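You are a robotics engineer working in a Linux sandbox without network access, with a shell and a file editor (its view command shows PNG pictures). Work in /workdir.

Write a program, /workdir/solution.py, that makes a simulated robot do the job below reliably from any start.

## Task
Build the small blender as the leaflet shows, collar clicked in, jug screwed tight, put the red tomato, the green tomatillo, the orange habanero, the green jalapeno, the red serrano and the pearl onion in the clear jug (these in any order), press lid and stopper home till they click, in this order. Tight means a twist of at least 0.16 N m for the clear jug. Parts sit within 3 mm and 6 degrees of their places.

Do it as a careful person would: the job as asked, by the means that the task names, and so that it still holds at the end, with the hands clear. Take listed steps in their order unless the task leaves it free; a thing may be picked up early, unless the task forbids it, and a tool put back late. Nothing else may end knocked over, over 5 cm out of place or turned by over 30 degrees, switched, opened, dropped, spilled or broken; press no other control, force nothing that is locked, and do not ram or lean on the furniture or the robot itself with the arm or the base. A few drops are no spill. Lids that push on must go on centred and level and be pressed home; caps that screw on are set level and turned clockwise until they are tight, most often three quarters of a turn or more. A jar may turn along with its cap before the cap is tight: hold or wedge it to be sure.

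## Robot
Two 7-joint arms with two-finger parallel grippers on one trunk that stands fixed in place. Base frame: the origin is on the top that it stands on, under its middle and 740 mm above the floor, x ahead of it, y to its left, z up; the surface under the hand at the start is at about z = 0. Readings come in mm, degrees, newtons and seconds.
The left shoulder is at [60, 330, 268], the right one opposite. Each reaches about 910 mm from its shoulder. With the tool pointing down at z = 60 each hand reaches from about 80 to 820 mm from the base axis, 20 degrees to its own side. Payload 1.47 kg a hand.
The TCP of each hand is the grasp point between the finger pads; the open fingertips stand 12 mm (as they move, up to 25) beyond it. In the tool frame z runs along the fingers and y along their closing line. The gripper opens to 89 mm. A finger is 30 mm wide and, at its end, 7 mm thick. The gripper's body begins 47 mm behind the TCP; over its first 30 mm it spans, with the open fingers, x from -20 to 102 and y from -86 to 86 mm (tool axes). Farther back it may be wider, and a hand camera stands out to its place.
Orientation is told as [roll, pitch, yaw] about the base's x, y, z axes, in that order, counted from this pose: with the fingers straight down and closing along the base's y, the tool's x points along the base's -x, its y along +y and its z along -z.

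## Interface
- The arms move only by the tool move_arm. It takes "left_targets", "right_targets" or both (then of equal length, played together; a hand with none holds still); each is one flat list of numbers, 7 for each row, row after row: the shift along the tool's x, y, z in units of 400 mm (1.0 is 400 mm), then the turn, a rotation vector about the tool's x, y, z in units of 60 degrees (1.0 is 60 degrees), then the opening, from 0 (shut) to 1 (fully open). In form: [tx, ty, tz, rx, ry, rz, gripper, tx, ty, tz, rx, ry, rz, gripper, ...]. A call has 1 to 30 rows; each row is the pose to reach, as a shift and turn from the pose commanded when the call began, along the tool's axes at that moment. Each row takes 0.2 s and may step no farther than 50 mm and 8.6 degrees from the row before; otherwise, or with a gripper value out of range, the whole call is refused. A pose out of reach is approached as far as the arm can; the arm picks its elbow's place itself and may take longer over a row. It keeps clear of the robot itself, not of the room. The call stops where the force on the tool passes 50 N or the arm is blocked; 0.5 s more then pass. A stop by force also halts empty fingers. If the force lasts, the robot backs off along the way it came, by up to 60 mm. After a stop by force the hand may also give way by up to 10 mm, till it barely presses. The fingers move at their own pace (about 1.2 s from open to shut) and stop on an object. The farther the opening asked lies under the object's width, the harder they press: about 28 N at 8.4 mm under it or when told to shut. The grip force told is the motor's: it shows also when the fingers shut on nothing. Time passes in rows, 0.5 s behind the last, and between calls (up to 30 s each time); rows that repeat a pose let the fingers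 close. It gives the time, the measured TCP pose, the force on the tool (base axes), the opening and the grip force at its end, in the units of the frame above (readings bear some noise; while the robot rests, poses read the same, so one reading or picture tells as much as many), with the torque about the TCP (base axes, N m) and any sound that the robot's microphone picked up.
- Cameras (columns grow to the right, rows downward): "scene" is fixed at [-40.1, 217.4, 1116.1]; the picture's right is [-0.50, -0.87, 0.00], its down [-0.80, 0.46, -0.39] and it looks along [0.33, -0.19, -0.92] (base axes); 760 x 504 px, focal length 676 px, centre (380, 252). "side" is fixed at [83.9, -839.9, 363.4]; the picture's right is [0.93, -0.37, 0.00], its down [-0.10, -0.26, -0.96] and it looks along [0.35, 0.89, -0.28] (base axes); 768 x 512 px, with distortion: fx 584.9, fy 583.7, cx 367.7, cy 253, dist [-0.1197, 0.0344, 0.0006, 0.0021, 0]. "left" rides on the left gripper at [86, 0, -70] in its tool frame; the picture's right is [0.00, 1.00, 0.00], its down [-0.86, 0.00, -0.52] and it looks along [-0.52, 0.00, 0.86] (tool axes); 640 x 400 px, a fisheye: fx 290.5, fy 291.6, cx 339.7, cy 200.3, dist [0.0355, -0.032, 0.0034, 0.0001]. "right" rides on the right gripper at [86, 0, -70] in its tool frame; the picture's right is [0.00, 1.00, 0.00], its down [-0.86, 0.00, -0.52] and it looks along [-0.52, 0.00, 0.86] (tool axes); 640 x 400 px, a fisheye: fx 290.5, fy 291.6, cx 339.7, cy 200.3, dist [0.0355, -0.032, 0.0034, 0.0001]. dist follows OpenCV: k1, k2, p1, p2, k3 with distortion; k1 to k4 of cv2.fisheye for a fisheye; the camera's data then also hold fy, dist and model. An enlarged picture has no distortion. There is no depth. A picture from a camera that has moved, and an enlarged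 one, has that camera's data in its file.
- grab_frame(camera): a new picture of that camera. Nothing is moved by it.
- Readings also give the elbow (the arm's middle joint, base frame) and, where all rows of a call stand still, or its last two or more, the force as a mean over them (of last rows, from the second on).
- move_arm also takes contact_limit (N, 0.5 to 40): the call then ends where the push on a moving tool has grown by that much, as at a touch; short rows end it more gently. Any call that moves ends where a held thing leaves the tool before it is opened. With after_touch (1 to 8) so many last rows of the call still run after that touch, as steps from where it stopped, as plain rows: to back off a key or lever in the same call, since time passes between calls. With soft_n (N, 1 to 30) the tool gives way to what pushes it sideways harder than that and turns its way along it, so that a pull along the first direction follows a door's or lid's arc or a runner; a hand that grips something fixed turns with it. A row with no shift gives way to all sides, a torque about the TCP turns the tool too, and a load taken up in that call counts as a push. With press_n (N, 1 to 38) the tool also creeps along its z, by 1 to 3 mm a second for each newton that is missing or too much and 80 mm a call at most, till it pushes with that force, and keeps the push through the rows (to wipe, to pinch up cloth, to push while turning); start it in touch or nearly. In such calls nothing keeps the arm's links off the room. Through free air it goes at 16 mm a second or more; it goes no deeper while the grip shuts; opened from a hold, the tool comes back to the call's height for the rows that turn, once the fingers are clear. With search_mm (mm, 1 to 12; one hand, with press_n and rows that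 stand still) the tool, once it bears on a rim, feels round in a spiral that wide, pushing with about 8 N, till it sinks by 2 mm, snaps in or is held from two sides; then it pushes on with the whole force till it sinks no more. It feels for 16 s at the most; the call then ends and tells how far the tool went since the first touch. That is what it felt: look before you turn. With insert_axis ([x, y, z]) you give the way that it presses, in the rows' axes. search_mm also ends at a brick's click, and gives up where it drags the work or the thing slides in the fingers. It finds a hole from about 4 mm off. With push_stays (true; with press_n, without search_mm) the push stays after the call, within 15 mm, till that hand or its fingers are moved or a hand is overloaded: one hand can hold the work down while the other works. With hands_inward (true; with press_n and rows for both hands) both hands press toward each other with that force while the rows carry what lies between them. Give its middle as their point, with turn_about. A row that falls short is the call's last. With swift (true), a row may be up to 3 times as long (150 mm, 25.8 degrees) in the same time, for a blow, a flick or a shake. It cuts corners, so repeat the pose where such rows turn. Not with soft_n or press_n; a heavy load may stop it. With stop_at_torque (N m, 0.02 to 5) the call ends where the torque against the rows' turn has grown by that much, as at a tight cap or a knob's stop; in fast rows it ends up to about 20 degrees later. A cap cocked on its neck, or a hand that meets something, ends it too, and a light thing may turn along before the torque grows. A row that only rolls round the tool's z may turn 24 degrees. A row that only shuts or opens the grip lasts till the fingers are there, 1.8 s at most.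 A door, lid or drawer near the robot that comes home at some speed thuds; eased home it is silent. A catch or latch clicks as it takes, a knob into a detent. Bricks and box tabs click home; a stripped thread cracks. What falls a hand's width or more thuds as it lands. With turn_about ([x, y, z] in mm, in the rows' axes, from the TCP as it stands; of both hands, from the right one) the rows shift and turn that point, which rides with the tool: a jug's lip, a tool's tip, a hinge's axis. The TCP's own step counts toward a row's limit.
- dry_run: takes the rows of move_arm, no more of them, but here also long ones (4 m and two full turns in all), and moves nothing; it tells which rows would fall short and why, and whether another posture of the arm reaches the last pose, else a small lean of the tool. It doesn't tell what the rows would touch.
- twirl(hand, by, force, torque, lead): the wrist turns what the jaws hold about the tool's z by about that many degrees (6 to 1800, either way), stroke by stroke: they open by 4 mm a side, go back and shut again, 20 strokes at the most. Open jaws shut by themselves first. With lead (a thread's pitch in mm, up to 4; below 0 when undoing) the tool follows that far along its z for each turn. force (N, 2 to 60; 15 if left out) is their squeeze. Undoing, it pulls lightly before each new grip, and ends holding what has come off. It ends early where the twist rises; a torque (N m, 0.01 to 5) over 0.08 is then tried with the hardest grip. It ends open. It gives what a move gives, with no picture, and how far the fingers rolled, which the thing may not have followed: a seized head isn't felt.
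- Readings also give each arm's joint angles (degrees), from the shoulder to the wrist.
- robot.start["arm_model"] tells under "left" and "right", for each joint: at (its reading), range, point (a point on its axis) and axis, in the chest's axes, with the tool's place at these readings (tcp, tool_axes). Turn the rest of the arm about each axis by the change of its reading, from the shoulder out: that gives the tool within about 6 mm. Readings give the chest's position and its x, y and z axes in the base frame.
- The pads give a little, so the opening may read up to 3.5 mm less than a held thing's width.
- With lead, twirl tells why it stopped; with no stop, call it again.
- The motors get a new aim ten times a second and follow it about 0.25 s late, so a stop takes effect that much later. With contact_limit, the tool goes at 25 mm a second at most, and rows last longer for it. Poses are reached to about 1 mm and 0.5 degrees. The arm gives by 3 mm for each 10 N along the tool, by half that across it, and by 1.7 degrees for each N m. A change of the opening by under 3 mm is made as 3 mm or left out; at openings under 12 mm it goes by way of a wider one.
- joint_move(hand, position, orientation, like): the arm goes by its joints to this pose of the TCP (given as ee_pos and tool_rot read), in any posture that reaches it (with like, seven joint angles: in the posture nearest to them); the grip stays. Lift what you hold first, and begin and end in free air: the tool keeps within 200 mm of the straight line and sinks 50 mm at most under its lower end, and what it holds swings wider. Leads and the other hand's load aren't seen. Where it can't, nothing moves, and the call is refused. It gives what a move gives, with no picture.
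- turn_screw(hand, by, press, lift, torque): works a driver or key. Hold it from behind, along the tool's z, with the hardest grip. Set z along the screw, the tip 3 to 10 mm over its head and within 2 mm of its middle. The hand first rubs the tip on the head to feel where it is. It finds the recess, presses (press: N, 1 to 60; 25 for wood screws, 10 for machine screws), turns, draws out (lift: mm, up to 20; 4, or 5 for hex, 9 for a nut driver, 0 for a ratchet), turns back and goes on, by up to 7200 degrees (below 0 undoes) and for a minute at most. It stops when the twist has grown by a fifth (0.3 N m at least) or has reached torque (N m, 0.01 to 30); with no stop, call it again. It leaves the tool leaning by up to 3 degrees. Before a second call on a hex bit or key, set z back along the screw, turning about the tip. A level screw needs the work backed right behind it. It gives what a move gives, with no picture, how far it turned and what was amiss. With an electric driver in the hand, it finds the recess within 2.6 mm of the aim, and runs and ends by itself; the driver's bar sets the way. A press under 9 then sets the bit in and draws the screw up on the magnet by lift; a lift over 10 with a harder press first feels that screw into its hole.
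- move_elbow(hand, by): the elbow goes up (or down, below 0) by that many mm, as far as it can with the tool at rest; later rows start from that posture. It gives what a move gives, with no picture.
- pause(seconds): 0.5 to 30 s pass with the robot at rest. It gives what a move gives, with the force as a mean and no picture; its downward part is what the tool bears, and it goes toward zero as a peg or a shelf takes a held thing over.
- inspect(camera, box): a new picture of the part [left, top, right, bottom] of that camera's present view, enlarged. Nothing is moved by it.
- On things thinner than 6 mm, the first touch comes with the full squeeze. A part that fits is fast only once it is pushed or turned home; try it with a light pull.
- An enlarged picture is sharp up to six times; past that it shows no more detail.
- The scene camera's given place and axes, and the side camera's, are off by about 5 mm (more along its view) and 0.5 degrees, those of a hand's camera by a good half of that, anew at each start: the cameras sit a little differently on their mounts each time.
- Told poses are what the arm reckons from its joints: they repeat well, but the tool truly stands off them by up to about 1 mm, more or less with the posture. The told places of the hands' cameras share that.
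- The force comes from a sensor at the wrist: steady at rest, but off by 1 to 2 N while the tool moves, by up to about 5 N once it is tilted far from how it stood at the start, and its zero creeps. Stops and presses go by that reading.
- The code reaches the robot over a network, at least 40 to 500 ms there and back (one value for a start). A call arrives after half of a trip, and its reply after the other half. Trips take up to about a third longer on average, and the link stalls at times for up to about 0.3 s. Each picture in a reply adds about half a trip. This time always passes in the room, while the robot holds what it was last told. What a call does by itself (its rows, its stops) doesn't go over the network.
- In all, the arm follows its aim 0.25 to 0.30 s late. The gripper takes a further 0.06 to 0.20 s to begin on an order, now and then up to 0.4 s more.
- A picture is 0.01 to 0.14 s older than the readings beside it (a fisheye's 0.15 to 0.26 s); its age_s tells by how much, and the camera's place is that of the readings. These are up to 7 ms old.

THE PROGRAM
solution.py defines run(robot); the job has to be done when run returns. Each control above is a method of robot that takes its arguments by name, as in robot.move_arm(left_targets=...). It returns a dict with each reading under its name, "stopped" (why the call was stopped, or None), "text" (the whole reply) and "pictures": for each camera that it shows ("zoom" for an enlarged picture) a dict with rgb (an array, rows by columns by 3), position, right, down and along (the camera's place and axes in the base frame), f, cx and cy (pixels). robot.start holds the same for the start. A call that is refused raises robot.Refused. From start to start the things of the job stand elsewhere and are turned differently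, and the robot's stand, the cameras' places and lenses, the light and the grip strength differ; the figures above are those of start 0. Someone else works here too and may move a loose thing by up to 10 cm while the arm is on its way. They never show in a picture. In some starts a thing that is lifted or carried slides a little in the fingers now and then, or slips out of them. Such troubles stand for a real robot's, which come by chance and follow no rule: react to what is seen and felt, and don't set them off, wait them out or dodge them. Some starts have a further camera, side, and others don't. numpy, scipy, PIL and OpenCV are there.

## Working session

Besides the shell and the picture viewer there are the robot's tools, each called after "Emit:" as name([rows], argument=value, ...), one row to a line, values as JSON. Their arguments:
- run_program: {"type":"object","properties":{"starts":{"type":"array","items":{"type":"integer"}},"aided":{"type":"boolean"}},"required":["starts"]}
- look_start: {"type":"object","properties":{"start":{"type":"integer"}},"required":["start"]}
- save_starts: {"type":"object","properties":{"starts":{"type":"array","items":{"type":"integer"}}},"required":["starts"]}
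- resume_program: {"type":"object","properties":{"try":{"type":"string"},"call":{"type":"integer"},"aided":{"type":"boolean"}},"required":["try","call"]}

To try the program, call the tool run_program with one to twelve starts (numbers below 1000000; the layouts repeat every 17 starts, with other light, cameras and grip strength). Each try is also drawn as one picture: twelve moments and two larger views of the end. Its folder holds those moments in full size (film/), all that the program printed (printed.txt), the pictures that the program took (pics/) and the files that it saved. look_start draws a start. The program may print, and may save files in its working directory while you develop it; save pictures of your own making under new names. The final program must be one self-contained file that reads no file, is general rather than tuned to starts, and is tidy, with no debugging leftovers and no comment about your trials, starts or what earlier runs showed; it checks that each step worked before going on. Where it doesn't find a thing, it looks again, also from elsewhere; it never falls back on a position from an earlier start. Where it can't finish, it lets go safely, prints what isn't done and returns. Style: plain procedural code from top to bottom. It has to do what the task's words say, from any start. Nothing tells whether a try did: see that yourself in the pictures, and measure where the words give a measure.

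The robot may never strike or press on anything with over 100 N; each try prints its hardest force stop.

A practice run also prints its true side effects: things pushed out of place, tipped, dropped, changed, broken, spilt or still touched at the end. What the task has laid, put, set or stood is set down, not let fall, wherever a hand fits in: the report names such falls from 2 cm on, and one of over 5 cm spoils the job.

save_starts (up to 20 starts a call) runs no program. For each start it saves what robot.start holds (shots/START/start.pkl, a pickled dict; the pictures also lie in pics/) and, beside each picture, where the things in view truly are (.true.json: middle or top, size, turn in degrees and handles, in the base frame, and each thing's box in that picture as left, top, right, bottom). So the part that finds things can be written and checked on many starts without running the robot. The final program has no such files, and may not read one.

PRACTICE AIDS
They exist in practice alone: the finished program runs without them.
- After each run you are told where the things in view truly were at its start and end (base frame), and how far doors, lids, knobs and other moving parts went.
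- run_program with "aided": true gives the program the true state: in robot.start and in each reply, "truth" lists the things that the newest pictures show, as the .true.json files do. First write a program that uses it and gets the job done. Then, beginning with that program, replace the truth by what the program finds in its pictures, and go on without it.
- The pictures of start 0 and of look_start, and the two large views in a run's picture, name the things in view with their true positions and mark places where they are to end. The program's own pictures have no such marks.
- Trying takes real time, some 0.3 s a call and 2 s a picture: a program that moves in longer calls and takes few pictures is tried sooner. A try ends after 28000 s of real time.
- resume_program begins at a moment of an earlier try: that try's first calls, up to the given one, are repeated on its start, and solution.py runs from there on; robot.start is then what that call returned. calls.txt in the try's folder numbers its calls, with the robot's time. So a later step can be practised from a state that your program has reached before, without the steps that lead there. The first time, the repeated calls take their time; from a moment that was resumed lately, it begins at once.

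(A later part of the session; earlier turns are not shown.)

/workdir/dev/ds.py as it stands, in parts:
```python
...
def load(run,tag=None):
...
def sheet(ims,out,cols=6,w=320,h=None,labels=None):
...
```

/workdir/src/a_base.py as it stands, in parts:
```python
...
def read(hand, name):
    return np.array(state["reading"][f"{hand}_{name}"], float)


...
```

Emit:
run_program(starts=[0,27,28,29,35,43,48,53,55,57,59,64], aided=true)

```text
start 0: the program ran to its end; ended at 970 s after 726 calls; force stops 0; side effects: none; picture: runs/048_start0/film.png
truly, at the start (base frame, mm): teal motor unit middle [314.0, 85.0, 52.0], turned -72.0 degrees; steel rotor middle [447.0, 267.0, 27.0], turned 71.0 degrees; red gasket middle [288.0, 330.0, 18.0], turned -90.0 degrees; black jug collar middle [202.0, 312.0, 14.0], turned 176.0 degrees; clear jug middle [427.0, 469.0, 44.0], turned 42.0 degrees; red tomato middle [246.0, -355.0, 26.0], turned -123.0 degrees; mini jug top [382.0, 487.0, 50.0], turned 42.0 degrees; green tomatillo middle [314.0, -333.0, 23.0], turned -123.0 degrees; orange habanero middle [224.0, -289.0, 23.0], turned -123.0 degrees; green jalapeno middle [199.0, -213.0, 16.0], turned -64.0 degrees; red serrano middle [267.0, -190.0, 14.0], turned -83.0 degrees; pearl onion middle [292.0, -267.0, 24.0], turned -162.0 degrees; teal jug lid middle [409.0, -266.0, 22.0], turned 17.0 degrees; black lid stopper middle [350.0, -148.0, 20.0], turned 18.0 degrees; yellow prep board middle [370.0, 345.0, 10.0], turned -90.0 degrees; blender leaflet middle [620.0, 102.0, 133.0], turned -88.0 degrees
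truly, at the end (base frame, mm): teal motor unit middle [314.0, 87.0, 52.0], turned -77.0 degrees; steel rotor middle [317.0, 89.0, 105.0], turned 33.0 degrees; red gasket middle [317.0, 88.0, 102.0], turned -144.0 degrees; black jug collar middle [317.0, 88.0, 102.0], turned 101.0 degrees; clear jug middle [302.0, 105.0, 179.0], turned 132.0 degrees; red tomato middle [324.0, 78.0, 139.0], turned -32.0 degrees; mini jug top [317.0, 88.0, 136.0], turned 132.0 degrees; green tomatillo middle [309.0, 111.0, 149.0], turned 55.0 degrees; orange habanero middle [314.0, 92.0, 171.0], turned -176.0 degrees; green jalapeno middle [348.0, 81.0, 157.0], turned -89.0 degrees; red serrano middle [333.0, 101.0, 153.0], turned -92.0 degrees; pearl onion middle [291.0, 82.0, 155.0], turned -82.0 degrees; teal jug lid middle [317.0, 88.0, 260.0], turned 52.0 degrees; black lid stopper middle [317.0, 88.0, 276.0], turned 60.0 degrees; striped tortilla cloth middle [330.0, 608.0, 18.0], its own corners [[436.0, 572.0, 4.0], [385.0, 652.0, 7.0], [282.0, 581.0, 8.0], [368.0, 604.0, 22.0]], 19% lying open; yellow prep board middle [370.0, 345.0, 10.0], turned -90.0 degrees
truly, parts that move: window handle turns from 0 (shut) to 90 (open) degrees: 0 at the start, 0 to 0 on the way, 0 at the end
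The blender is built, filled and closed.

start 27: the program ran to its end; ended at 1146 s after 789 calls; force stops 0; side effects: none; picture: runs/048_start27/film.png
truly, at the start (base frame, mm): teal motor unit middle [400.0, -191.0, 52.0], turned 171.0 degrees; steel rotor middle [419.0, 71.0, 27.0], turned 109.0 degrees; red gasket middle [275.0, 120.0, 18.0], turned -88.0 degrees; black jug collar middle [278.0, 43.0, 18.0], turned -88.0 degrees; clear jug middle [436.0, 217.0, 44.0], turned -82.0 degrees; red tomato middle [304.0, -624.0, 26.0], turned -143.0 degrees; mini jug top [476.0, 245.0, 50.0], turned -82.0 degrees; green tomatillo middle [376.0, -627.0, 23.0], turned -143.0 degrees; orange habanero middle [307.0, -554.0, 23.0], turned -143.0 degrees; green jalapeno middle [310.0, -474.0, 16.0], turned -84.0 degrees; red serrano middle [381.0, -476.0, 14.0], turned -104.0 degrees; pearl onion middle [378.0, -557.0, 24.0], turned 177.0 degrees; teal jug lid middle [488.0, -596.0, 22.0], turned -3.0 degrees; black lid stopper middle [474.0, -465.0, 20.0], turned -3.0 degrees; blender leaflet middle [614.0, -122.0, 133.0], turned -89.0 degrees; yellow prep board middle [356.0, 138.0, 10.0], turned -88.0 degrees
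truly, at the end (base frame, mm): teal motor unit middle [397.0, -192.0, 52.0], turned 162.0 degrees; steel rotor middle [396.0, -194.0, 105.0], turned 81.0 degrees; red gasket middle [397.0, -194.0, 102.0], turned 177.0 degrees; black jug collar middle [396.0, -195.0, 102.0], turned 165.0 degrees; clear jug middle [385.0, -176.0, 179.0], turned 120.0 degrees; red tomato middle [389.0, -184.0, 139.0], turned -85.0 degrees; mini jug top [396.0, -195.0, 136.0], turned 120.0 degrees; green tomatillo middle [405.0, -213.0, 144.0], turned -152.0 degrees; orange habanero middle [420.0, -184.0, 147.0], turned 154.0 degrees; green jalapeno middle [384.0, -185.0, 166.0], turned -37.0 degrees; red serrano middle [417.0, -201.0, 167.0], turned 45.0 degrees; pearl onion middle [375.0, -210.0, 162.0], turned -120.0 degrees; teal jug lid middle [396.0, -195.0, 260.0], turned 127.0 degrees; black lid stopper middle [396.0, -195.0, 276.0], turned 32.0 degrees; striped tortilla cloth middle [330.0, 408.0, 18.0], its own corners [[436.0, 372.0, 4.0], [384.0, 452.0, 7.0], [282.0, 381.0, 8.0], [367.0, 404.0, 22.0]], 19% lying open; grey prep board middle [416.0, -533.0, 4.0], turned -3.0 degrees
truly, parts that move: window handle turns from 0 (shut) to 90 (open) degrees: 0 at the start, 0 to 0 on the way, 0 at the end; window sash turns from 0 (shut) to 80 (open) degrees: 0 at the start, 0 to 0 on the way, 0 at the end
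The blender is built, filled and closed.

start 28: the program ran to its end; ended at 1107 s after 825 calls; force stops 0; side effects: none; picture: runs/048_start28/film.png
truly, at the start (base frame, mm): teal motor unit middle [408.0, -264.0, 52.0], turned -68.0 degrees; steel rotor middle [334.0, 159.0, 27.0], turned -43.0 degrees; red gasket middle [282.0, 48.0, 18.0], turned -97.0 degrees; black jug collar middle [451.0, -57.0, 18.0], turned 40.0 degrees; clear jug middle [524.0, 161.0, 43.0], turned -20.0 degrees; red tomato middle [217.0, -726.0, 26.0], turned -112.0 degrees; mini jug top [519.0, 209.0, 50.0], turned -20.0 degrees; green tomatillo middle [280.0, -692.0, 23.0], turned -112.0 degrees; orange habanero middle [184.0, -665.0, 23.0], turned -112.0 degrees; green jalapeno middle [145.0, -595.0, 16.0], turned -54.0 degrees; red serrano middle [207.0, -560.0, 14.0], turned -73.0 degrees; pearl onion middle [246.0, -631.0, 24.0], turned -152.0 degrees; teal jug lid middle [361.0, -608.0, 22.0], turned 28.0 degrees; black lid stopper middle [282.0, -503.0, 20.0], turned 28.0 degrees; yellow prep board middle [365.0, 53.0, 10.0], turned -97.0 degrees; blender leaflet middle [630.0, -230.0, 133.0], turned -91.0 degrees
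truly, at the end (base frame, mm): teal motor unit middle [406.0, -265.0, 52.0], turned -71.0 degrees; steel rotor middle [410.0, -265.0, 105.0], turned -114.0 degrees; red gasket middle [411.0, -263.0, 102.0], turned -56.0 degrees; black jug collar middle [410.0, -264.0, 102.0], turned -71.0 degrees; clear jug middle [412.0, -242.0, 179.0], turned 83.0 degrees; red tomato middle [418.0, -255.0, 139.0], turned -4.0 degrees; mini jug top [410.0, -264.0, 136.0], turned 83.0 degrees; green tomatillo middle [402.0, -287.0, 147.0], turned -23.0 degrees; orange habanero middle [431.0, -279.0, 157.0], turned 128.0 degrees; green jalapeno middle [412.0, -264.0, 168.0], turned 30.0 degrees; red serrano middle [409.0, -234.0, 154.0], turned 4.0 degrees; pearl onion middle [385.0, -257.0, 155.0], turned -126.0 degrees; teal jug lid middle [410.0, -264.0, 260.0], turned 64.0 degrees; black lid stopper middle [410.0, -264.0, 276.0], turned 141.0 degrees; grey prep board middle [266.0, -591.0, 4.0], turned 28.0 degrees; striped tortilla cloth middle [330.0, 308.0, 18.0], its own corners [[436.0, 272.0, 4.0], [384.0, 352.0, 7.0], [282.0, 281.0, 8.0], [367.0, 304.0, 22.0]], 19% lying open
truly, parts that move: window handle turns from 0 (shut) to 90 (open) degrees: 0 at the start, 0 to 0 on the way, 0 at the end
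The blender is built, filled and closed.

start 29: the program ran to its end; ended at 1193 s after 855 calls; force stops 0; side effects: none; picture: runs/048_start29/film.png
truly, at the start (base frame, mm): teal motor unit middle [399.0, 74.0, 52.0], turned -54.0 degrees; steel rotor middle [248.0, 439.0, 27.0], turned 28.0 degrees; red gasket middle [274.0, 331.0, 18.0], turned -87.0 degrees; black jug collar middle [236.0, 241.0, 18.0], turned 31.0 degrees; clear jug middle [510.0, 398.0, 41.0], turned 15.0 degrees; red tomato middle [445.0, -402.0, 26.0], turned -36.0 degrees; mini jug top [478.0, 435.0, 50.0], turned 15.0 degrees; green tomatillo middle [427.0, -332.0, 23.0], turned -36.0 degrees; orange habanero middle [377.0, -419.0, 23.0], turned -36.0 degrees; green jalapeno middle [300.0, -440.0, 16.0], turned 22.0 degrees; red serrano middle [281.0, -370.0, 14.0], turned 3.0 degrees; pearl onion middle [360.0, -351.0, 24.0], turned -76.0 degrees; teal jug lid middle [366.0, -234.0, 22.0], turned 104.0 degrees; black lid stopper middle [244.0, -284.0, 20.0], turned 104.0 degrees; grey prep board middle [325.0, -321.0, 4.0], turned 104.0 degrees; yellow prep board middle [355.0, 350.0, 10.0], turned -87.0 degrees
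truly, at the end (base frame, mm): teal motor unit middle [401.0, 75.0, 52.0], turned -57.0 degrees; steel rotor middle [404.0, 78.0, 105.0], turned -45.0 degrees; red gasket middle [404.0, 76.0, 102.0], turned -104.0 degrees; black jug collar middle [404.0, 77.0, 102.0], turned 121.0 degrees; clear jug middle [388.0, 92.0, 179.0], turned 136.0 degrees; red tomato middle [392.0, 78.0, 139.0], turned 33.0 degrees; mini jug top [404.0, 77.0, 136.0], turned 136.0 degrees; green tomatillo middle [424.0, 68.0, 146.0], turned 56.0 degrees; orange habanero middle [419.0, 97.0, 152.0], turned -56.0 degrees; green jalapeno middle [417.0, 81.0, 169.0], turned 26.0 degrees; red serrano middle [400.0, 104.0, 141.0], turned -112.0 degrees; pearl onion middle [378.0, 85.0, 168.0], turned 12.0 degrees; teal jug lid middle [404.0, 77.0, 260.0], turned 121.0 degrees; black lid stopper middle [404.0, 77.0, 276.0], turned 79.0 degrees; striped tortilla cloth middle [330.0, 608.0, 18.0], its own corners [[436.0, 572.0, 4.0], [384.0, 652.0, 7.0], [282.0, 581.0, 8.0], [367.0, 604.0, 22.0]], 19% lying open; yellow prep board middle [355.0, 350.0, 10.0], turned -87.0 degrees
truly, parts that move: window handle turns from 0 (shut) to 90 (open) degrees: 0 at the start, 0 to 0 on the way, 0 at the end
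The blender is built, filled and closed.

start 35: the program ran to its end; ended at 1034 s after 745 calls; force stops 0; side effects: none; picture: runs/048_start35/film.png
truly, at the start (base frame, mm): teal motor unit middle [402.0, -177.0, 52.0], turned 10.0 degrees; steel rotor middle [468.0, 57.0, 27.0], turned 179.0 degrees; red gasket middle [295.0, 72.0, 18.0], turned -89.0 degrees; black jug collar middle [203.0, 32.0, 10.0], turned -56.0 degrees; clear jug middle [456.0, 194.0, 44.0], turned -78.0 degrees; red tomato middle [264.0, -424.0, 26.0], turned 103.0 degrees; mini jug top [494.0, 225.0, 50.0], turned -78.0 degrees; green tomatillo middle [232.0, -489.0, 23.0], turned 103.0 degrees; orange habanero middle [326.0, -456.0, 23.0], turned 103.0 degrees; green jalapeno middle [398.0, -491.0, 16.0], turned 161.0 degrees; red serrano middle [367.0, -555.0, 14.0], turned 142.0 degrees; pearl onion middle [295.0, -519.0, 24.0], turned 63.0 degrees; teal jug lid middle [214.0, -603.0, 22.0], turned -117.0 degrees; black lid stopper middle [339.0, -644.0, 20.0], turned -117.0 degrees; blender leaflet middle [630.0, -158.0, 133.0], turned -90.0 degrees; yellow prep board middle [376.0, 88.0, 10.0], turned -89.0 degrees
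truly, at the end (base frame, mm): teal motor unit middle [401.0, -178.0, 52.0], turned 8.0 degrees; steel rotor middle [401.0, -173.0, 105.0], turned 177.0 degrees; red gasket middle [401.0, -176.0, 102.0], turned -172.0 degrees; black jug collar middle [400.0, -175.0, 102.0], turned -173.0 degrees; clear jug middle [392.0, -154.0, 179.0], turned 113.0 degrees; red tomato middle [387.0, -177.0, 140.0], turned 63.0 degrees; mini jug top [400.0, -175.0, 136.0], turned 113.0 degrees; green tomatillo middle [421.0, -169.0, 150.0], turned 153.0 degrees; orange habanero middle [399.0, -147.0, 150.0], turned 99.0 degrees; green jalapeno middle [394.0, -180.0, 167.0], turned -131.0 degrees; red serrano middle [428.0, -190.0, 171.0], turned -114.0 degrees; pearl onion middle [410.0, -200.0, 158.0], turned 124.0 degrees; teal jug lid middle [400.0, -174.0, 260.0], turned 0.0 degrees; black lid stopper middle [400.0, -174.0, 276.0], turned -106.0 degrees; grey prep board middle [302.0, -564.0, 4.0], turned -117.0 degrees; striped tortilla cloth middle [330.0, 358.0, 18.0], its own corners [[436.0, 322.0, 4.0], [385.0, 402.0, 7.0], [282.0, 331.0, 8.0], [368.0, 354.0, 22.0]], 19% lying open
The blender is built, filled and closed.

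start 43: the program ran to its end; ended at 987 s after 774 calls; force stops 0; side effects: none; picture: runs/048_start43/film.png
truly, at the start (base frame, mm): teal motor unit middle [302.0, -227.0, 52.0], turned -120.0 degrees; steel rotor middle [401.0, 39.0, 27.0], turned -14.0 degrees; red gasket middle [273.0, 50.0, 18.0], turned -89.0 degrees; black jug collar middle [275.0, -27.0, 18.0], turned -89.0 degrees; clear jug middle [352.0, 157.0, 44.0], turned -1.0 degrees; red tomato middle [426.0, -612.0, 26.0], turned 0.0 degrees; mini jug top [331.0, 201.0, 50.0], turned -1.0 degrees; green tomatillo middle [371.0, -566.0, 23.0], turned 0.0 degrees; orange habanero middle [382.0, -665.0, 23.0], turned 0.0 degrees; green jalapeno middle [331.0, -728.0, 16.0], turned 58.0 degrees; red serrano middle [275.0, -683.0, 14.0], turned 39.0 degrees; pearl onion middle [327.0, -620.0, 24.0], turned -40.0 degrees; teal jug lid middle [263.0, -522.0, 22.0], turned 140.0 degrees; black lid stopper middle [195.0, -635.0, 20.0], turned 140.0 degrees; yellow prep board middle [355.0, 67.0, 10.0], turned -89.0 degrees; blender leaflet middle [604.0, -240.0, 133.0], turned -91.0 degrees
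truly, at the end (base frame, mm): teal motor unit middle [299.0, -228.0, 52.0], turned -123.0 degrees; steel rotor middle [303.0, -230.0, 105.0], turned -31.0 degrees; red gasket middle [301.0, -230.0, 102.0], turned -102.0 degrees; black jug collar middle [302.0, -230.0, 102.0], turned -123.0 degrees; clear jug middle [297.0, -208.0, 179.0], turned 103.0 degrees; red tomato middle [306.0, -216.0, 141.0], turned 24.0 degrees; mini jug top [302.0, -230.0, 136.0], turned 103.0 degrees; green tomatillo middle [301.0, -252.0, 147.0], turned -171.0 degrees; orange habanero middle [328.0, -228.0, 165.0], turned 94.0 degrees; green jalapeno middle [298.0, -199.0, 163.0], turned -176.0 degrees; red serrano middle [292.0, -242.0, 168.0], turned 50.0 degrees; pearl onion middle [275.0, -231.0, 155.0], turned 49.0 degrees; teal jug lid middle [302.0, -230.0, 260.0], turned -174.0 degrees; black lid stopper middle [302.0, -230.0, 276.0], turned -145.0 degrees; grey prep board middle [282.0, -617.0, 4.0], turned 140.0 degrees; striped tortilla cloth middle [330.0, 308.0, 18.0], its own corners [[436.0, 272.0, 4.0], [385.0, 352.0, 7.0], [282.0, 281.0, 8.0], [368.0, 304.0, 22.0]], 19% lying open
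The blender is built, filled and closed.

start 48: the program ran to its end; ended at 1235 s after 754 calls; force stops 0; side effects: none; picture: runs/048_start48/film.png
truly, at the start (base frame, mm): teal motor unit middle [413.0, 60.0, 52.0], turned -78.0 degrees; steel rotor middle [366.0, 248.0, 28.0], turned -94.0 degrees; red gasket middle [289.0, 325.0, 18.0], turned -94.0 degrees; black jug collar middle [208.0, 241.0, 14.0], turned -144.0 degrees; clear jug middle [476.0, 392.0, 44.0], turned -66.0 degrees; red tomato middle [355.0, -380.0, 26.0], turned -75.0 degrees; mini jug top [507.0, 429.0, 50.0], turned -66.0 degrees; green tomatillo middle [385.0, -315.0, 23.0], turned -75.0 degrees; orange habanero middle [292.0, -351.0, 23.0], turned -75.0 degrees; green jalapeno middle [218.0, -318.0, 16.0], turned -17.0 degrees; red serrano middle [247.0, -253.0, 14.0], turned -36.0 degrees; pearl onion middle [321.0, -287.0, 24.0], turned -115.0 degrees; teal jug lid middle [399.0, -200.0, 22.0], turned 65.0 degrees; black lid stopper middle [273.0, -163.0, 20.0], turned 65.0 degrees; yellow prep board middle [372.0, 334.0, 10.0], turned -94.0 degrees; blender leaflet middle [625.0, 80.0, 133.0], turned -90.0 degrees
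truly, at the end (base frame, mm): teal motor unit middle [413.0, 62.0, 52.0], turned -81.0 degrees; steel rotor middle [417.0, 63.0, 105.0], turned -100.0 degrees; red gasket middle [417.0, 61.0, 102.0], turned -147.0 degrees; black jug collar middle [417.0, 63.0, 102.0], turned -82.0 degrees; clear jug middle [413.0, 84.0, 179.0], turned 99.0 degrees; red tomato middle [404.0, 64.0, 139.0], turned -46.0 degrees; mini jug top [417.0, 63.0, 136.0], turned 99.0 degrees; green tomatillo middle [439.0, 69.0, 148.0], turned -2.0 degrees; orange habanero middle [418.0, 87.0, 161.0], turned -72.0 degrees; green jalapeno middle [400.0, 67.0, 167.0], turned 9.0 degrees; red serrano middle [421.0, 56.0, 180.0], turned -17.0 degrees; pearl onion middle [425.0, 39.0, 160.0], turned -167.0 degrees; teal jug lid middle [417.0, 63.0, 260.0], turned 77.0 degrees; black lid stopper middle [417.0, 63.0, 276.0], turned 105.0 degrees; striped tortilla cloth middle [330.0, 608.0, 18.0], its own corners [[436.0, 572.0, 4.0], [384.0, 652.0, 7.0], [282.0, 581.0, 8.0], [367.0, 604.0, 22.0]], 19% lying open; yellow prep board middle [372.0, 334.0, 10.0], turned -94.0 degrees
truly, parts that move: window sash turns from 0 (shut) to 80 (open) degrees: 0 at the start, 0 to 0 on the way, 0 at the end
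The blender is built, filled and closed.

start 53: the program ran to its end; ended at 938 s after 740 calls; force stops 0; side effects: none; picture: runs/048_start53/film.png
truly, at the start (base frame, mm): teal motor unit middle [319.0, -125.0, 52.0], turned -70.0 degrees; steel rotor middle [382.0, 153.0, 27.0], turned -86.0 degrees; red gasket middle [224.0, 132.0, 18.0], turned -90.0 degrees; black jug collar middle [417.0, 61.0, 18.0], turned 84.0 degrees; clear jug middle [230.0, 275.0, 43.0], turned 90.0 degrees; red tomato middle [203.0, -608.0, 26.0], turned -146.0 degrees; mini jug top [187.0, 254.0, 50.0], turned 90.0 degrees; green tomatillo middle [275.0, -615.0, 23.0], turned -146.0 degrees; orange habanero middle [210.0, -538.0, 23.0], turned -146.0 degrees; green jalapeno middle [217.0, -458.0, 16.0], turned -88.0 degrees; red serrano middle [289.0, -464.0, 14.0], turned -107.0 degrees; pearl onion middle [281.0, -545.0, 24.0], turned 174.0 degrees; teal jug lid middle [388.0, -590.0, 22.0], turned -6.0 degrees; black lid stopper middle [382.0, -459.0, 20.0], turned -6.0 degrees; blender leaflet middle [566.0, -129.0, 133.0], turned -91.0 degrees; red peg middle [10.0, -965.0, 8.0], turned -6.0 degrees
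truly, at the end (base frame, mm): teal motor unit middle [320.0, -128.0, 52.0], turned -74.0 degrees; steel rotor middle [324.0, -126.0, 105.0], turned -121.0 degrees; red gasket middle [323.0, -127.0, 101.0], turned 115.0 degrees; black jug collar middle [323.0, -127.0, 102.0], turned 106.0 degrees; clear jug middle [317.0, -106.0, 179.0], turned 105.0 degrees; red tomato middle [314.0, -119.0, 139.0], turned -44.0 degrees; mini jug top [323.0, -127.0, 136.0], turned 105.0 degrees; green tomatillo middle [346.0, -134.0, 146.0], turned -119.0 degrees; orange habanero middle [326.0, -134.0, 169.0], turned -44.0 degrees; green jalapeno middle [301.0, -106.0, 162.0], turned 50.0 degrees; red serrano middle [308.0, -124.0, 164.0], turned 61.0 degrees; pearl onion middle [318.0, -154.0, 150.0], turned 62.0 degrees; teal jug lid middle [323.0, -127.0, 260.0], turned 74.0 degrees; black lid stopper middle [323.0, -127.0, 276.0], turned 45.0 degrees; grey prep board middle [320.0, -523.0, 4.0], turned -6.0 degrees; striped tortilla cloth middle [280.0, 408.0, 18.0], its own corners [[386.0, 372.0, 4.0], [335.0, 452.0, 7.0], [232.0, 381.0, 8.0], [318.0, 404.0, 22.0]], 19% lying open
truly, parts that move: window handle turns from 0 (shut) to 90 (open) degrees: 0 at the start, 0 to 0 on the way, 0 at the end
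The blender is built, filled and closed.

start 55: the program ran to its end; ended at 173 s after 107 calls; force stops 0; side effects: none; picture: runs/048_start55/film.png
truly, at the start (base frame, mm): teal motor unit middle [324.0, 84.0, 52.0], turned -179.0 degrees; steel rotor middle [437.0, 295.0, 27.0], turned -40.0 degrees; red gasket middle [288.0, 330.0, 18.0], turned -90.0 degrees; black jug collar middle [318.0, 247.0, 18.0], turned -109.0 degrees; clear jug middle [431.0, 444.0, 44.0], turned 2.0 degrees; red tomato middle [476.0, -370.0, 26.0], turned -17.0 degrees; mini jug top [408.0, 487.0, 50.0], turned 2.0 degrees; green tomatillo middle [437.0, -309.0, 23.0], turned -17.0 degrees; orange habanero middle [418.0, -408.0, 23.0], turned -17.0 degrees; green jalapeno middle [351.0, -452.0, 16.0], turned 41.0 degrees; red serrano middle [311.0, -393.0, 14.0], turned 22.0 degrees; pearl onion middle [379.0, -349.0, 24.0], turned -57.0 degrees; teal jug lid middle [347.0, -236.0, 22.0], turned 123.0 degrees; black lid stopper middle [248.0, -324.0, 20.0], turned 123.0 degrees; blender leaflet middle [628.0, 102.0, 133.0], turned -91.0 degrees; grey prep board middle [337.0, -332.0, 4.0], turned 123.0 degrees
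truly, at the end (base frame, mm): teal motor unit middle [324.0, 84.0, 52.0], turned -179.0 degrees; steel rotor middle [437.0, 295.0, 27.0], turned -40.0 degrees; red gasket middle [288.0, 330.0, 18.0], turned -90.0 degrees; black jug collar middle [318.0, 247.0, 18.0], turned -109.0 degrees; clear jug middle [431.0, 444.0, 44.0], turned 2.0 degrees; red tomato middle [476.0, -370.0, 26.0], turned -17.0 degrees; mini jug top [408.0, 487.0, 50.0], turned 2.0 degrees; green tomatillo middle [437.0, -309.0, 23.0], turned -17.0 degrees; orange habanero middle [418.0, -408.0, 23.0], turned -17.0 degrees; green jalapeno middle [351.0, -452.0, 16.0], turned 41.0 degrees; red serrano middle [311.0, -393.0, 14.0], turned 22.0 degrees; pearl onion middle [379.0, -349.0, 24.0], turned -57.0 degrees; teal jug lid middle [347.0, -236.0, 22.0], turned 123.0 degrees; black lid stopper middle [248.0, -324.0, 20.0], turned 123.0 degrees; striped tortilla cloth middle [330.0, 608.0, 18.0], its own corners [[436.0, 572.0, 4.0], [384.0, 652.0, 7.0], [282.0, 581.0, 8.0], [367.0, 604.0, 22.0]], 19% lying open; yellow prep board middle [370.0, 345.0, 10.0], turned -90.0 degrees
truly, parts that move: window handle turns from 0 (shut) to 90 (open) degrees: 0 at the start, 0 to 0 on the way, 0 at the end
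Stopped because the motor wasn't found. Not done: looking the table over, clicking the collar in, setting the rotor in, laying the gasket in, screwing the jug on, putting the tomato in, putting the tomatillo in, putting the onion in, putting the habanero in, putting the jalapeno in, putting the serrano in, pressing the lid home, pressing the stopper home.

start 57: the program ran to its end; ended at 977 s after 736 calls; force stops 0; side effects: none; picture: runs/048_start57/film.png
truly, at the start (base frame, mm): teal motor unit middle [389.0, -196.0, 52.0], turned -80.0 degrees; steel rotor middle [326.0, 60.0, 27.0], turned -49.0 degrees; red gasket middle [288.0, 145.0, 18.0], turned -93.0 degrees; black jug collar middle [460.0, 57.0, 18.0], turned -27.0 degrees; clear jug middle [389.0, 247.0, 44.0], turned 145.0 degrees; red tomato middle [517.0, -432.0, 26.0], turned 36.0 degrees; mini jug top [382.0, 199.0, 50.0], turned 145.0 degrees; green tomatillo middle [445.0, -428.0, 23.0], turned 36.0 degrees; orange habanero middle [513.0, -502.0, 23.0], turned 36.0 degrees; green jalapeno middle [509.0, -582.0, 16.0], turned 94.0 degrees; red serrano middle [437.0, -579.0, 14.0], turned 75.0 degrees; pearl onion middle [442.0, -498.0, 24.0], turned -4.0 degrees; teal jug lid middle [333.0, -457.0, 22.0], turned 176.0 degrees; black lid stopper middle [344.0, -588.0, 20.0], turned 176.0 degrees; grey prep board middle [404.0, -521.0, 4.0], turned 176.0 degrees; blender leaflet middle [629.0, -124.0, 133.0], turned -89.0 degrees
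truly, at the end (base frame, mm): teal motor unit middle [385.0, -194.0, 52.0], turned -87.0 degrees; steel rotor middle [389.0, -192.0, 105.0], turned -175.0 degrees; red gasket middle [387.0, -194.0, 102.0], turned 161.0 degrees; black jug collar middle [388.0, -194.0, 102.0], turned -86.0 degrees; clear jug middle [372.0, -179.0, 179.0], turned 138.0 degrees; red tomato middle [394.0, -205.0, 139.0], turned 78.0 degrees; mini jug top [388.0, -194.0, 136.0], turned 138.0 degrees; green tomatillo middle [373.0, -178.0, 147.0], turned 85.0 degrees; orange habanero middle [388.0, -168.0, 173.0], turned -94.0 degrees; green jalapeno middle [409.0, -180.0, 152.0], turned 142.0 degrees; red serrano middle [418.0, -193.0, 157.0], turned 107.0 degrees; pearl onion middle [387.0, -198.0, 173.0], turned 49.0 degrees; teal jug lid middle [388.0, -194.0, 260.0], turned 151.0 degrees; black lid stopper middle [388.0, -194.0, 276.0], turned -134.0 degrees; striped tortilla cloth middle [330.0, 408.0, 18.0], its own corners [[436.0, 372.0, 4.0], [385.0, 452.0, 7.0], [282.0, 381.0, 8.0], [368.0, 404.0, 22.0]], 19% lying open; grey prep board middle [404.0, -522.0, 4.0], turned 176.0 degrees
truly, parts that move: window handle turns from 0 (shut) to 90 (open) degrees: 0 at the start, 0 to 0 on the way, 0 at the end; window sash turns from 0 (shut) to 80 (open) degrees: 0 at the start, 0 to 0 on the way, 0 at the end
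The blender is built, filled and closed.

start 59: the program ran to its end; ended at 960 s after 760 calls; force stops 0; side effects: none; picture: runs/048_start59/film.png
truly, at the start (base frame, mm): teal motor unit middle [328.0, -173.0, 52.0], turned -68.0 degrees; steel rotor middle [203.0, 158.0, 27.0], turned 20.0 degrees; red gasket middle [230.0, 78.0, 18.0], turned -89.0 degrees; black jug collar middle [232.0, 1.0, 18.0], turned -89.0 degrees; clear jug middle [430.0, 152.0, 44.0], turned 176.0 degrees; red tomato middle [269.0, -441.0, 26.0], turned 106.0 degrees; mini jug top [448.0, 107.0, 50.0], turned 176.0 degrees; green tomatillo middle [240.0, -507.0, 23.0], turned 106.0 degrees; orange habanero middle [332.0, -469.0, 23.0], turned 106.0 degrees; green jalapeno middle [406.0, -500.0, 16.0], turned 164.0 degrees; red serrano middle [379.0, -566.0, 14.0], turned 145.0 degrees; pearl onion middle [304.0, -534.0, 24.0], turned 66.0 degrees; teal jug lid middle [228.0, -622.0, 22.0], turned -114.0 degrees; black lid stopper middle [355.0, -657.0, 20.0], turned -114.0 degrees; blender leaflet middle [560.0, -163.0, 133.0], turned -89.0 degrees; yellow prep board middle [312.0, 94.0, 10.0], turned -89.0 degrees
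truly, at the end (base frame, mm): teal motor unit middle [326.0, -175.0, 52.0], turned -72.0 degrees; steel rotor middle [329.0, -173.0, 105.0], turned 8.0 degrees; red gasket middle [331.0, -175.0, 102.0], turned 160.0 degrees; black jug collar middle [330.0, -174.0, 102.0], turned -72.0 degrees; clear jug middle [352.0, -173.0, 179.0], turned 4.0 degrees; red tomato middle [341.0, -179.0, 139.0], turned -173.0 degrees; mini jug top [330.0, -174.0, 136.0], turned 4.0 degrees; green tomatillo middle [310.0, -164.0, 146.0], turned -120.0 degrees; orange habanero middle [314.0, -193.0, 157.0], turned 147.0 degrees; green jalapeno middle [341.0, -148.0, 147.0], turned 14.0 degrees; red serrano middle [326.0, -171.0, 163.0], turned -139.0 degrees; pearl onion middle [355.0, -182.0, 170.0], turned 33.0 degrees; teal jug lid middle [330.0, -174.0, 260.0], turned 29.0 degrees; black lid stopper middle [330.0, -174.0, 276.0], turned -45.0 degrees; grey prep board middle [314.0, -578.0, 4.0], turned -114.0 degrees; striped tortilla cloth middle [280.0, 358.0, 18.0], its own corners [[386.0, 322.0, 4.0], [334.0, 402.0, 7.0], [232.0, 331.0, 8.0], [317.0, 354.0, 22.0]], 19% lying open
truly, parts that move: window handle turns from 0 (shut) to 90 (open) degrees: 0 at the start, 0 to 0 on the way, 0 at the end
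The blender is built, filled and closed.

start 64: the program ran to its end; ended at 1174 s after 898 calls; force stops 0; side effects: none; picture: runs/048_start64/film.png
truly, at the start (base frame, mm): teal motor unit middle [325.0, 36.0, 52.0], turned 104.0 degrees; steel rotor middle [478.0, 192.0, 27.0], turned -121.0 degrees; red gasket middle [288.0, 280.0, 18.0], turned -90.0 degrees; black jug collar middle [309.0, 410.0, 18.0], turned -37.0 degrees; clear jug middle [477.0, 414.0, 44.0], turned 129.0 degrees; red tomato middle [172.0, -241.0, 26.0], turned 151.0 degrees; mini jug top [457.0, 370.0, 50.0], turned 129.0 degrees; green tomatillo middle [198.0, -308.0, 23.0], turned 151.0 degrees; orange habanero middle [237.0, -216.0, 23.0], turned 151.0 degrees; green jalapeno middle [311.0, -186.0, 16.0], turned -151.0 degrees; red serrano middle [338.0, -252.0, 14.0], turned -170.0 degrees; pearl onion middle [263.0, -281.0, 24.0], turned 111.0 degrees; teal jug lid middle [272.0, -398.0, 22.0], turned -69.0 degrees; black lid stopper middle [386.0, -332.0, 20.0], turned -69.0 degrees; grey prep board middle [300.0, -306.0, 4.0], turned -69.0 degrees; yellow prep board middle [370.0, 295.0, 10.0], turned -90.0 degrees
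truly, at the end (base frame, mm): teal motor unit middle [326.0, 37.0, 52.0], turned 102.0 degrees; steel rotor middle [322.0, 36.0, 105.0], turned -152.0 degrees; red gasket middle [322.0, 35.0, 102.0], turned -142.0 degrees; black jug collar middle [322.0, 36.0, 102.0], turned -79.0 degrees; clear jug middle [303.0, 26.0, 179.0], turned -153.0 degrees; red tomato middle [326.0, 24.0, 139.0], turned 149.0 degrees; mini jug top [322.0, 36.0, 136.0], turned -153.0 degrees; green tomatillo middle [315.0, 57.0, 146.0], turned -141.0 degrees; orange habanero middle [298.0, 31.0, 158.0], turned -34.0 degrees; green jalapeno middle [319.0, 34.0, 167.0], turned -97.0 degrees; red serrano middle [343.0, 22.0, 160.0], turned -39.0 degrees; pearl onion middle [346.0, 48.0, 160.0], turned 117.0 degrees; teal jug lid middle [322.0, 36.0, 260.0], turned 45.0 degrees; black lid stopper middle [322.0, 36.0, 276.0], turned -7.0 degrees; striped tortilla cloth middle [330.0, 558.0, 18.0], its own corners [[436.0, 522.0, 4.0], [384.0, 602.0, 7.0], [282.0, 531.0, 8.0], [367.0, 554.0, 22.0]], 19% lying open
truly, parts that move: window handle turns from 0 (shut) to 90 (open) degrees: 0 at the start, 0 to 0 on the way, 0 at the end
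The blender is built, filled and closed.
```

```bash
cd /workdir && cp -r src src_048 && cut -c1-200 runs/048_start55/log.txt | head -50; cat > dev/t43.py <<'E'
exec(open('/workdir/dev/ds.py').read())
vs=load('/workdir/runs/048_start55')
print([(v['no'],v['tag']) for v in vs])
sheet([v['rgb'] for v in vs[:12]],'m1.png',4,480,320,[f"{v['no']} {v['tag']}" for v in vs])
E
python3 dev/t43.py
```

```text
    35 survey : coll:3,572 gask:3,723 haba:5,819 jala:3,453 jug:7,716 lid:3 moto:3,363 onio:4,502 roto:1,625 serr:4,987 stop:5,435 toma:3 toma:4,552
    47     measure motor: #7 sup 0.36 err [ 16.48 -18.38   2.73] tilt 0.0/0 yaw -1
    47   sight motor left: #7 False err [ 3.27 -0.5  -0.  ] tilt 0.0/0 yaw -1
    52     measure motor: #8 sup 0.19 err [117.2  347.82  -1.41] tilt 0.0/0 yaw -1
    52   sight motor left: #8 False err [ 3.27 -0.5  -0.  ] tilt 0.0/0 yaw -1
    58     measure motor: #9 sup 0.33 err [-245.82 -387.59   -3.36] tilt 0.0/0 yaw -1
    58   sight motor right: #9 False err [ 3.27 -0.5  -0.  ] tilt 0.0/0 yaw -1
    88   survey : coll:2,1010 gask:0,725 haba:2,846 jala:1,443 jug:18,841 lid:3 moto:3,468 onio:2,741 roto:1,625 serr:1,168 stop:3,434 toma:3 toma:4,168
   100     measure motor: #16 sup 0.34 err [24.41  1.87  3.1 ] tilt 0.0/0 yaw -1
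   100   sight motor left: #16 False err [ 3.27 -0.5  -0.  ] tilt 0.0/0 yaw -1
   106     measure motor: #17 sup 0.33 err [-243.81 -397.33   -4.7 ] tilt 0.0/0 yaw -1
   106   sight motor right: #17 False err [ 3.27 -0.5  -0.  ] tilt 0.0/0 yaw -1
   112     measure motor: #18 sup 0.20 err [121.77 346.94  -5.8 ] tilt 0.0/0 yaw -1
   112   sight motor left: #18 False err [ 3.27 -0.5  -0.  ] tilt 0.0/0 yaw -1
   117   sight motor right: #19 False err [ 3.27 -0.5  -0.  ] tilt 0.0/0 yaw -1
   144   survey : coll:3,575 gask:1,727 haba:5,1003 jala:5,457 jug:3,45 lid:3 moto:3,350 onio:4,925 roto:1,363 serr:3,978 stop:4,130 toma:3,946 toma:4,166
   156     measure motor: #26 sup 0.34 err [  1.08 -25.18   7.1 ] tilt 0.0/0 yaw -1
   156   sight motor left: #26 False err [ 3.27 -0.5  -0.  ] tilt 0.0/0 yaw -1
   161     measure motor: #27 sup 0.23 err [120.37 340.11  -5.93] tilt 0.0/0 yaw -1
   161   sight motor left: #27 False err [ 3.27 -0.5  -0.  ] tilt 0.0/0 yaw -1
   166     measure motor: #28 sup 0.20 err [  28.06 -558.94   -6.85] tilt 0.0/0 yaw -1
   166     measure motor: #28 sup 0.18 err [  -9.95 -503.31   -5.25] tilt 0.0/0 yaw -1
   166   sight motor right: #28 False err [ 3.27 -0.5  -0.  ] tilt 0.0/0 yaw -1
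   171     measure motor: #29 sup 0.26 err [-129.52  254.89    7.27] tilt 0.0/0 yaw -1
   171   sight motor left: #29 False err [ 3.27 -0.5  -0.  ] tilt 0.0/0 yaw -1
[(1, 'survey '), (2, 'survey '), (3, 'survey '), (4, 'survey '), (5, 'survey '), (6, 'survey '), (7, 'sight motor left'), (8, 'sight motor left'), (9, 'sight motor right'), (10, 'survey '), (11, 'survey '), (12, 'survey '), (13, 'survey '), (14, 'survey '), (15, 'survey '), (16, 'sight motor left'), (17, 'sight motor right'), (18, 'sight motor left'), (19, 'sight motor right'), (20, 'survey '), (21, 'survey '), (22, 'survey '), (23, 'survey '), (24, 'survey '), (25, 'survey '), (26, 'sight motor left'), (27, 'sight motor left'), (28, 'sight motor right'), (29, 'sight motor left')]
```

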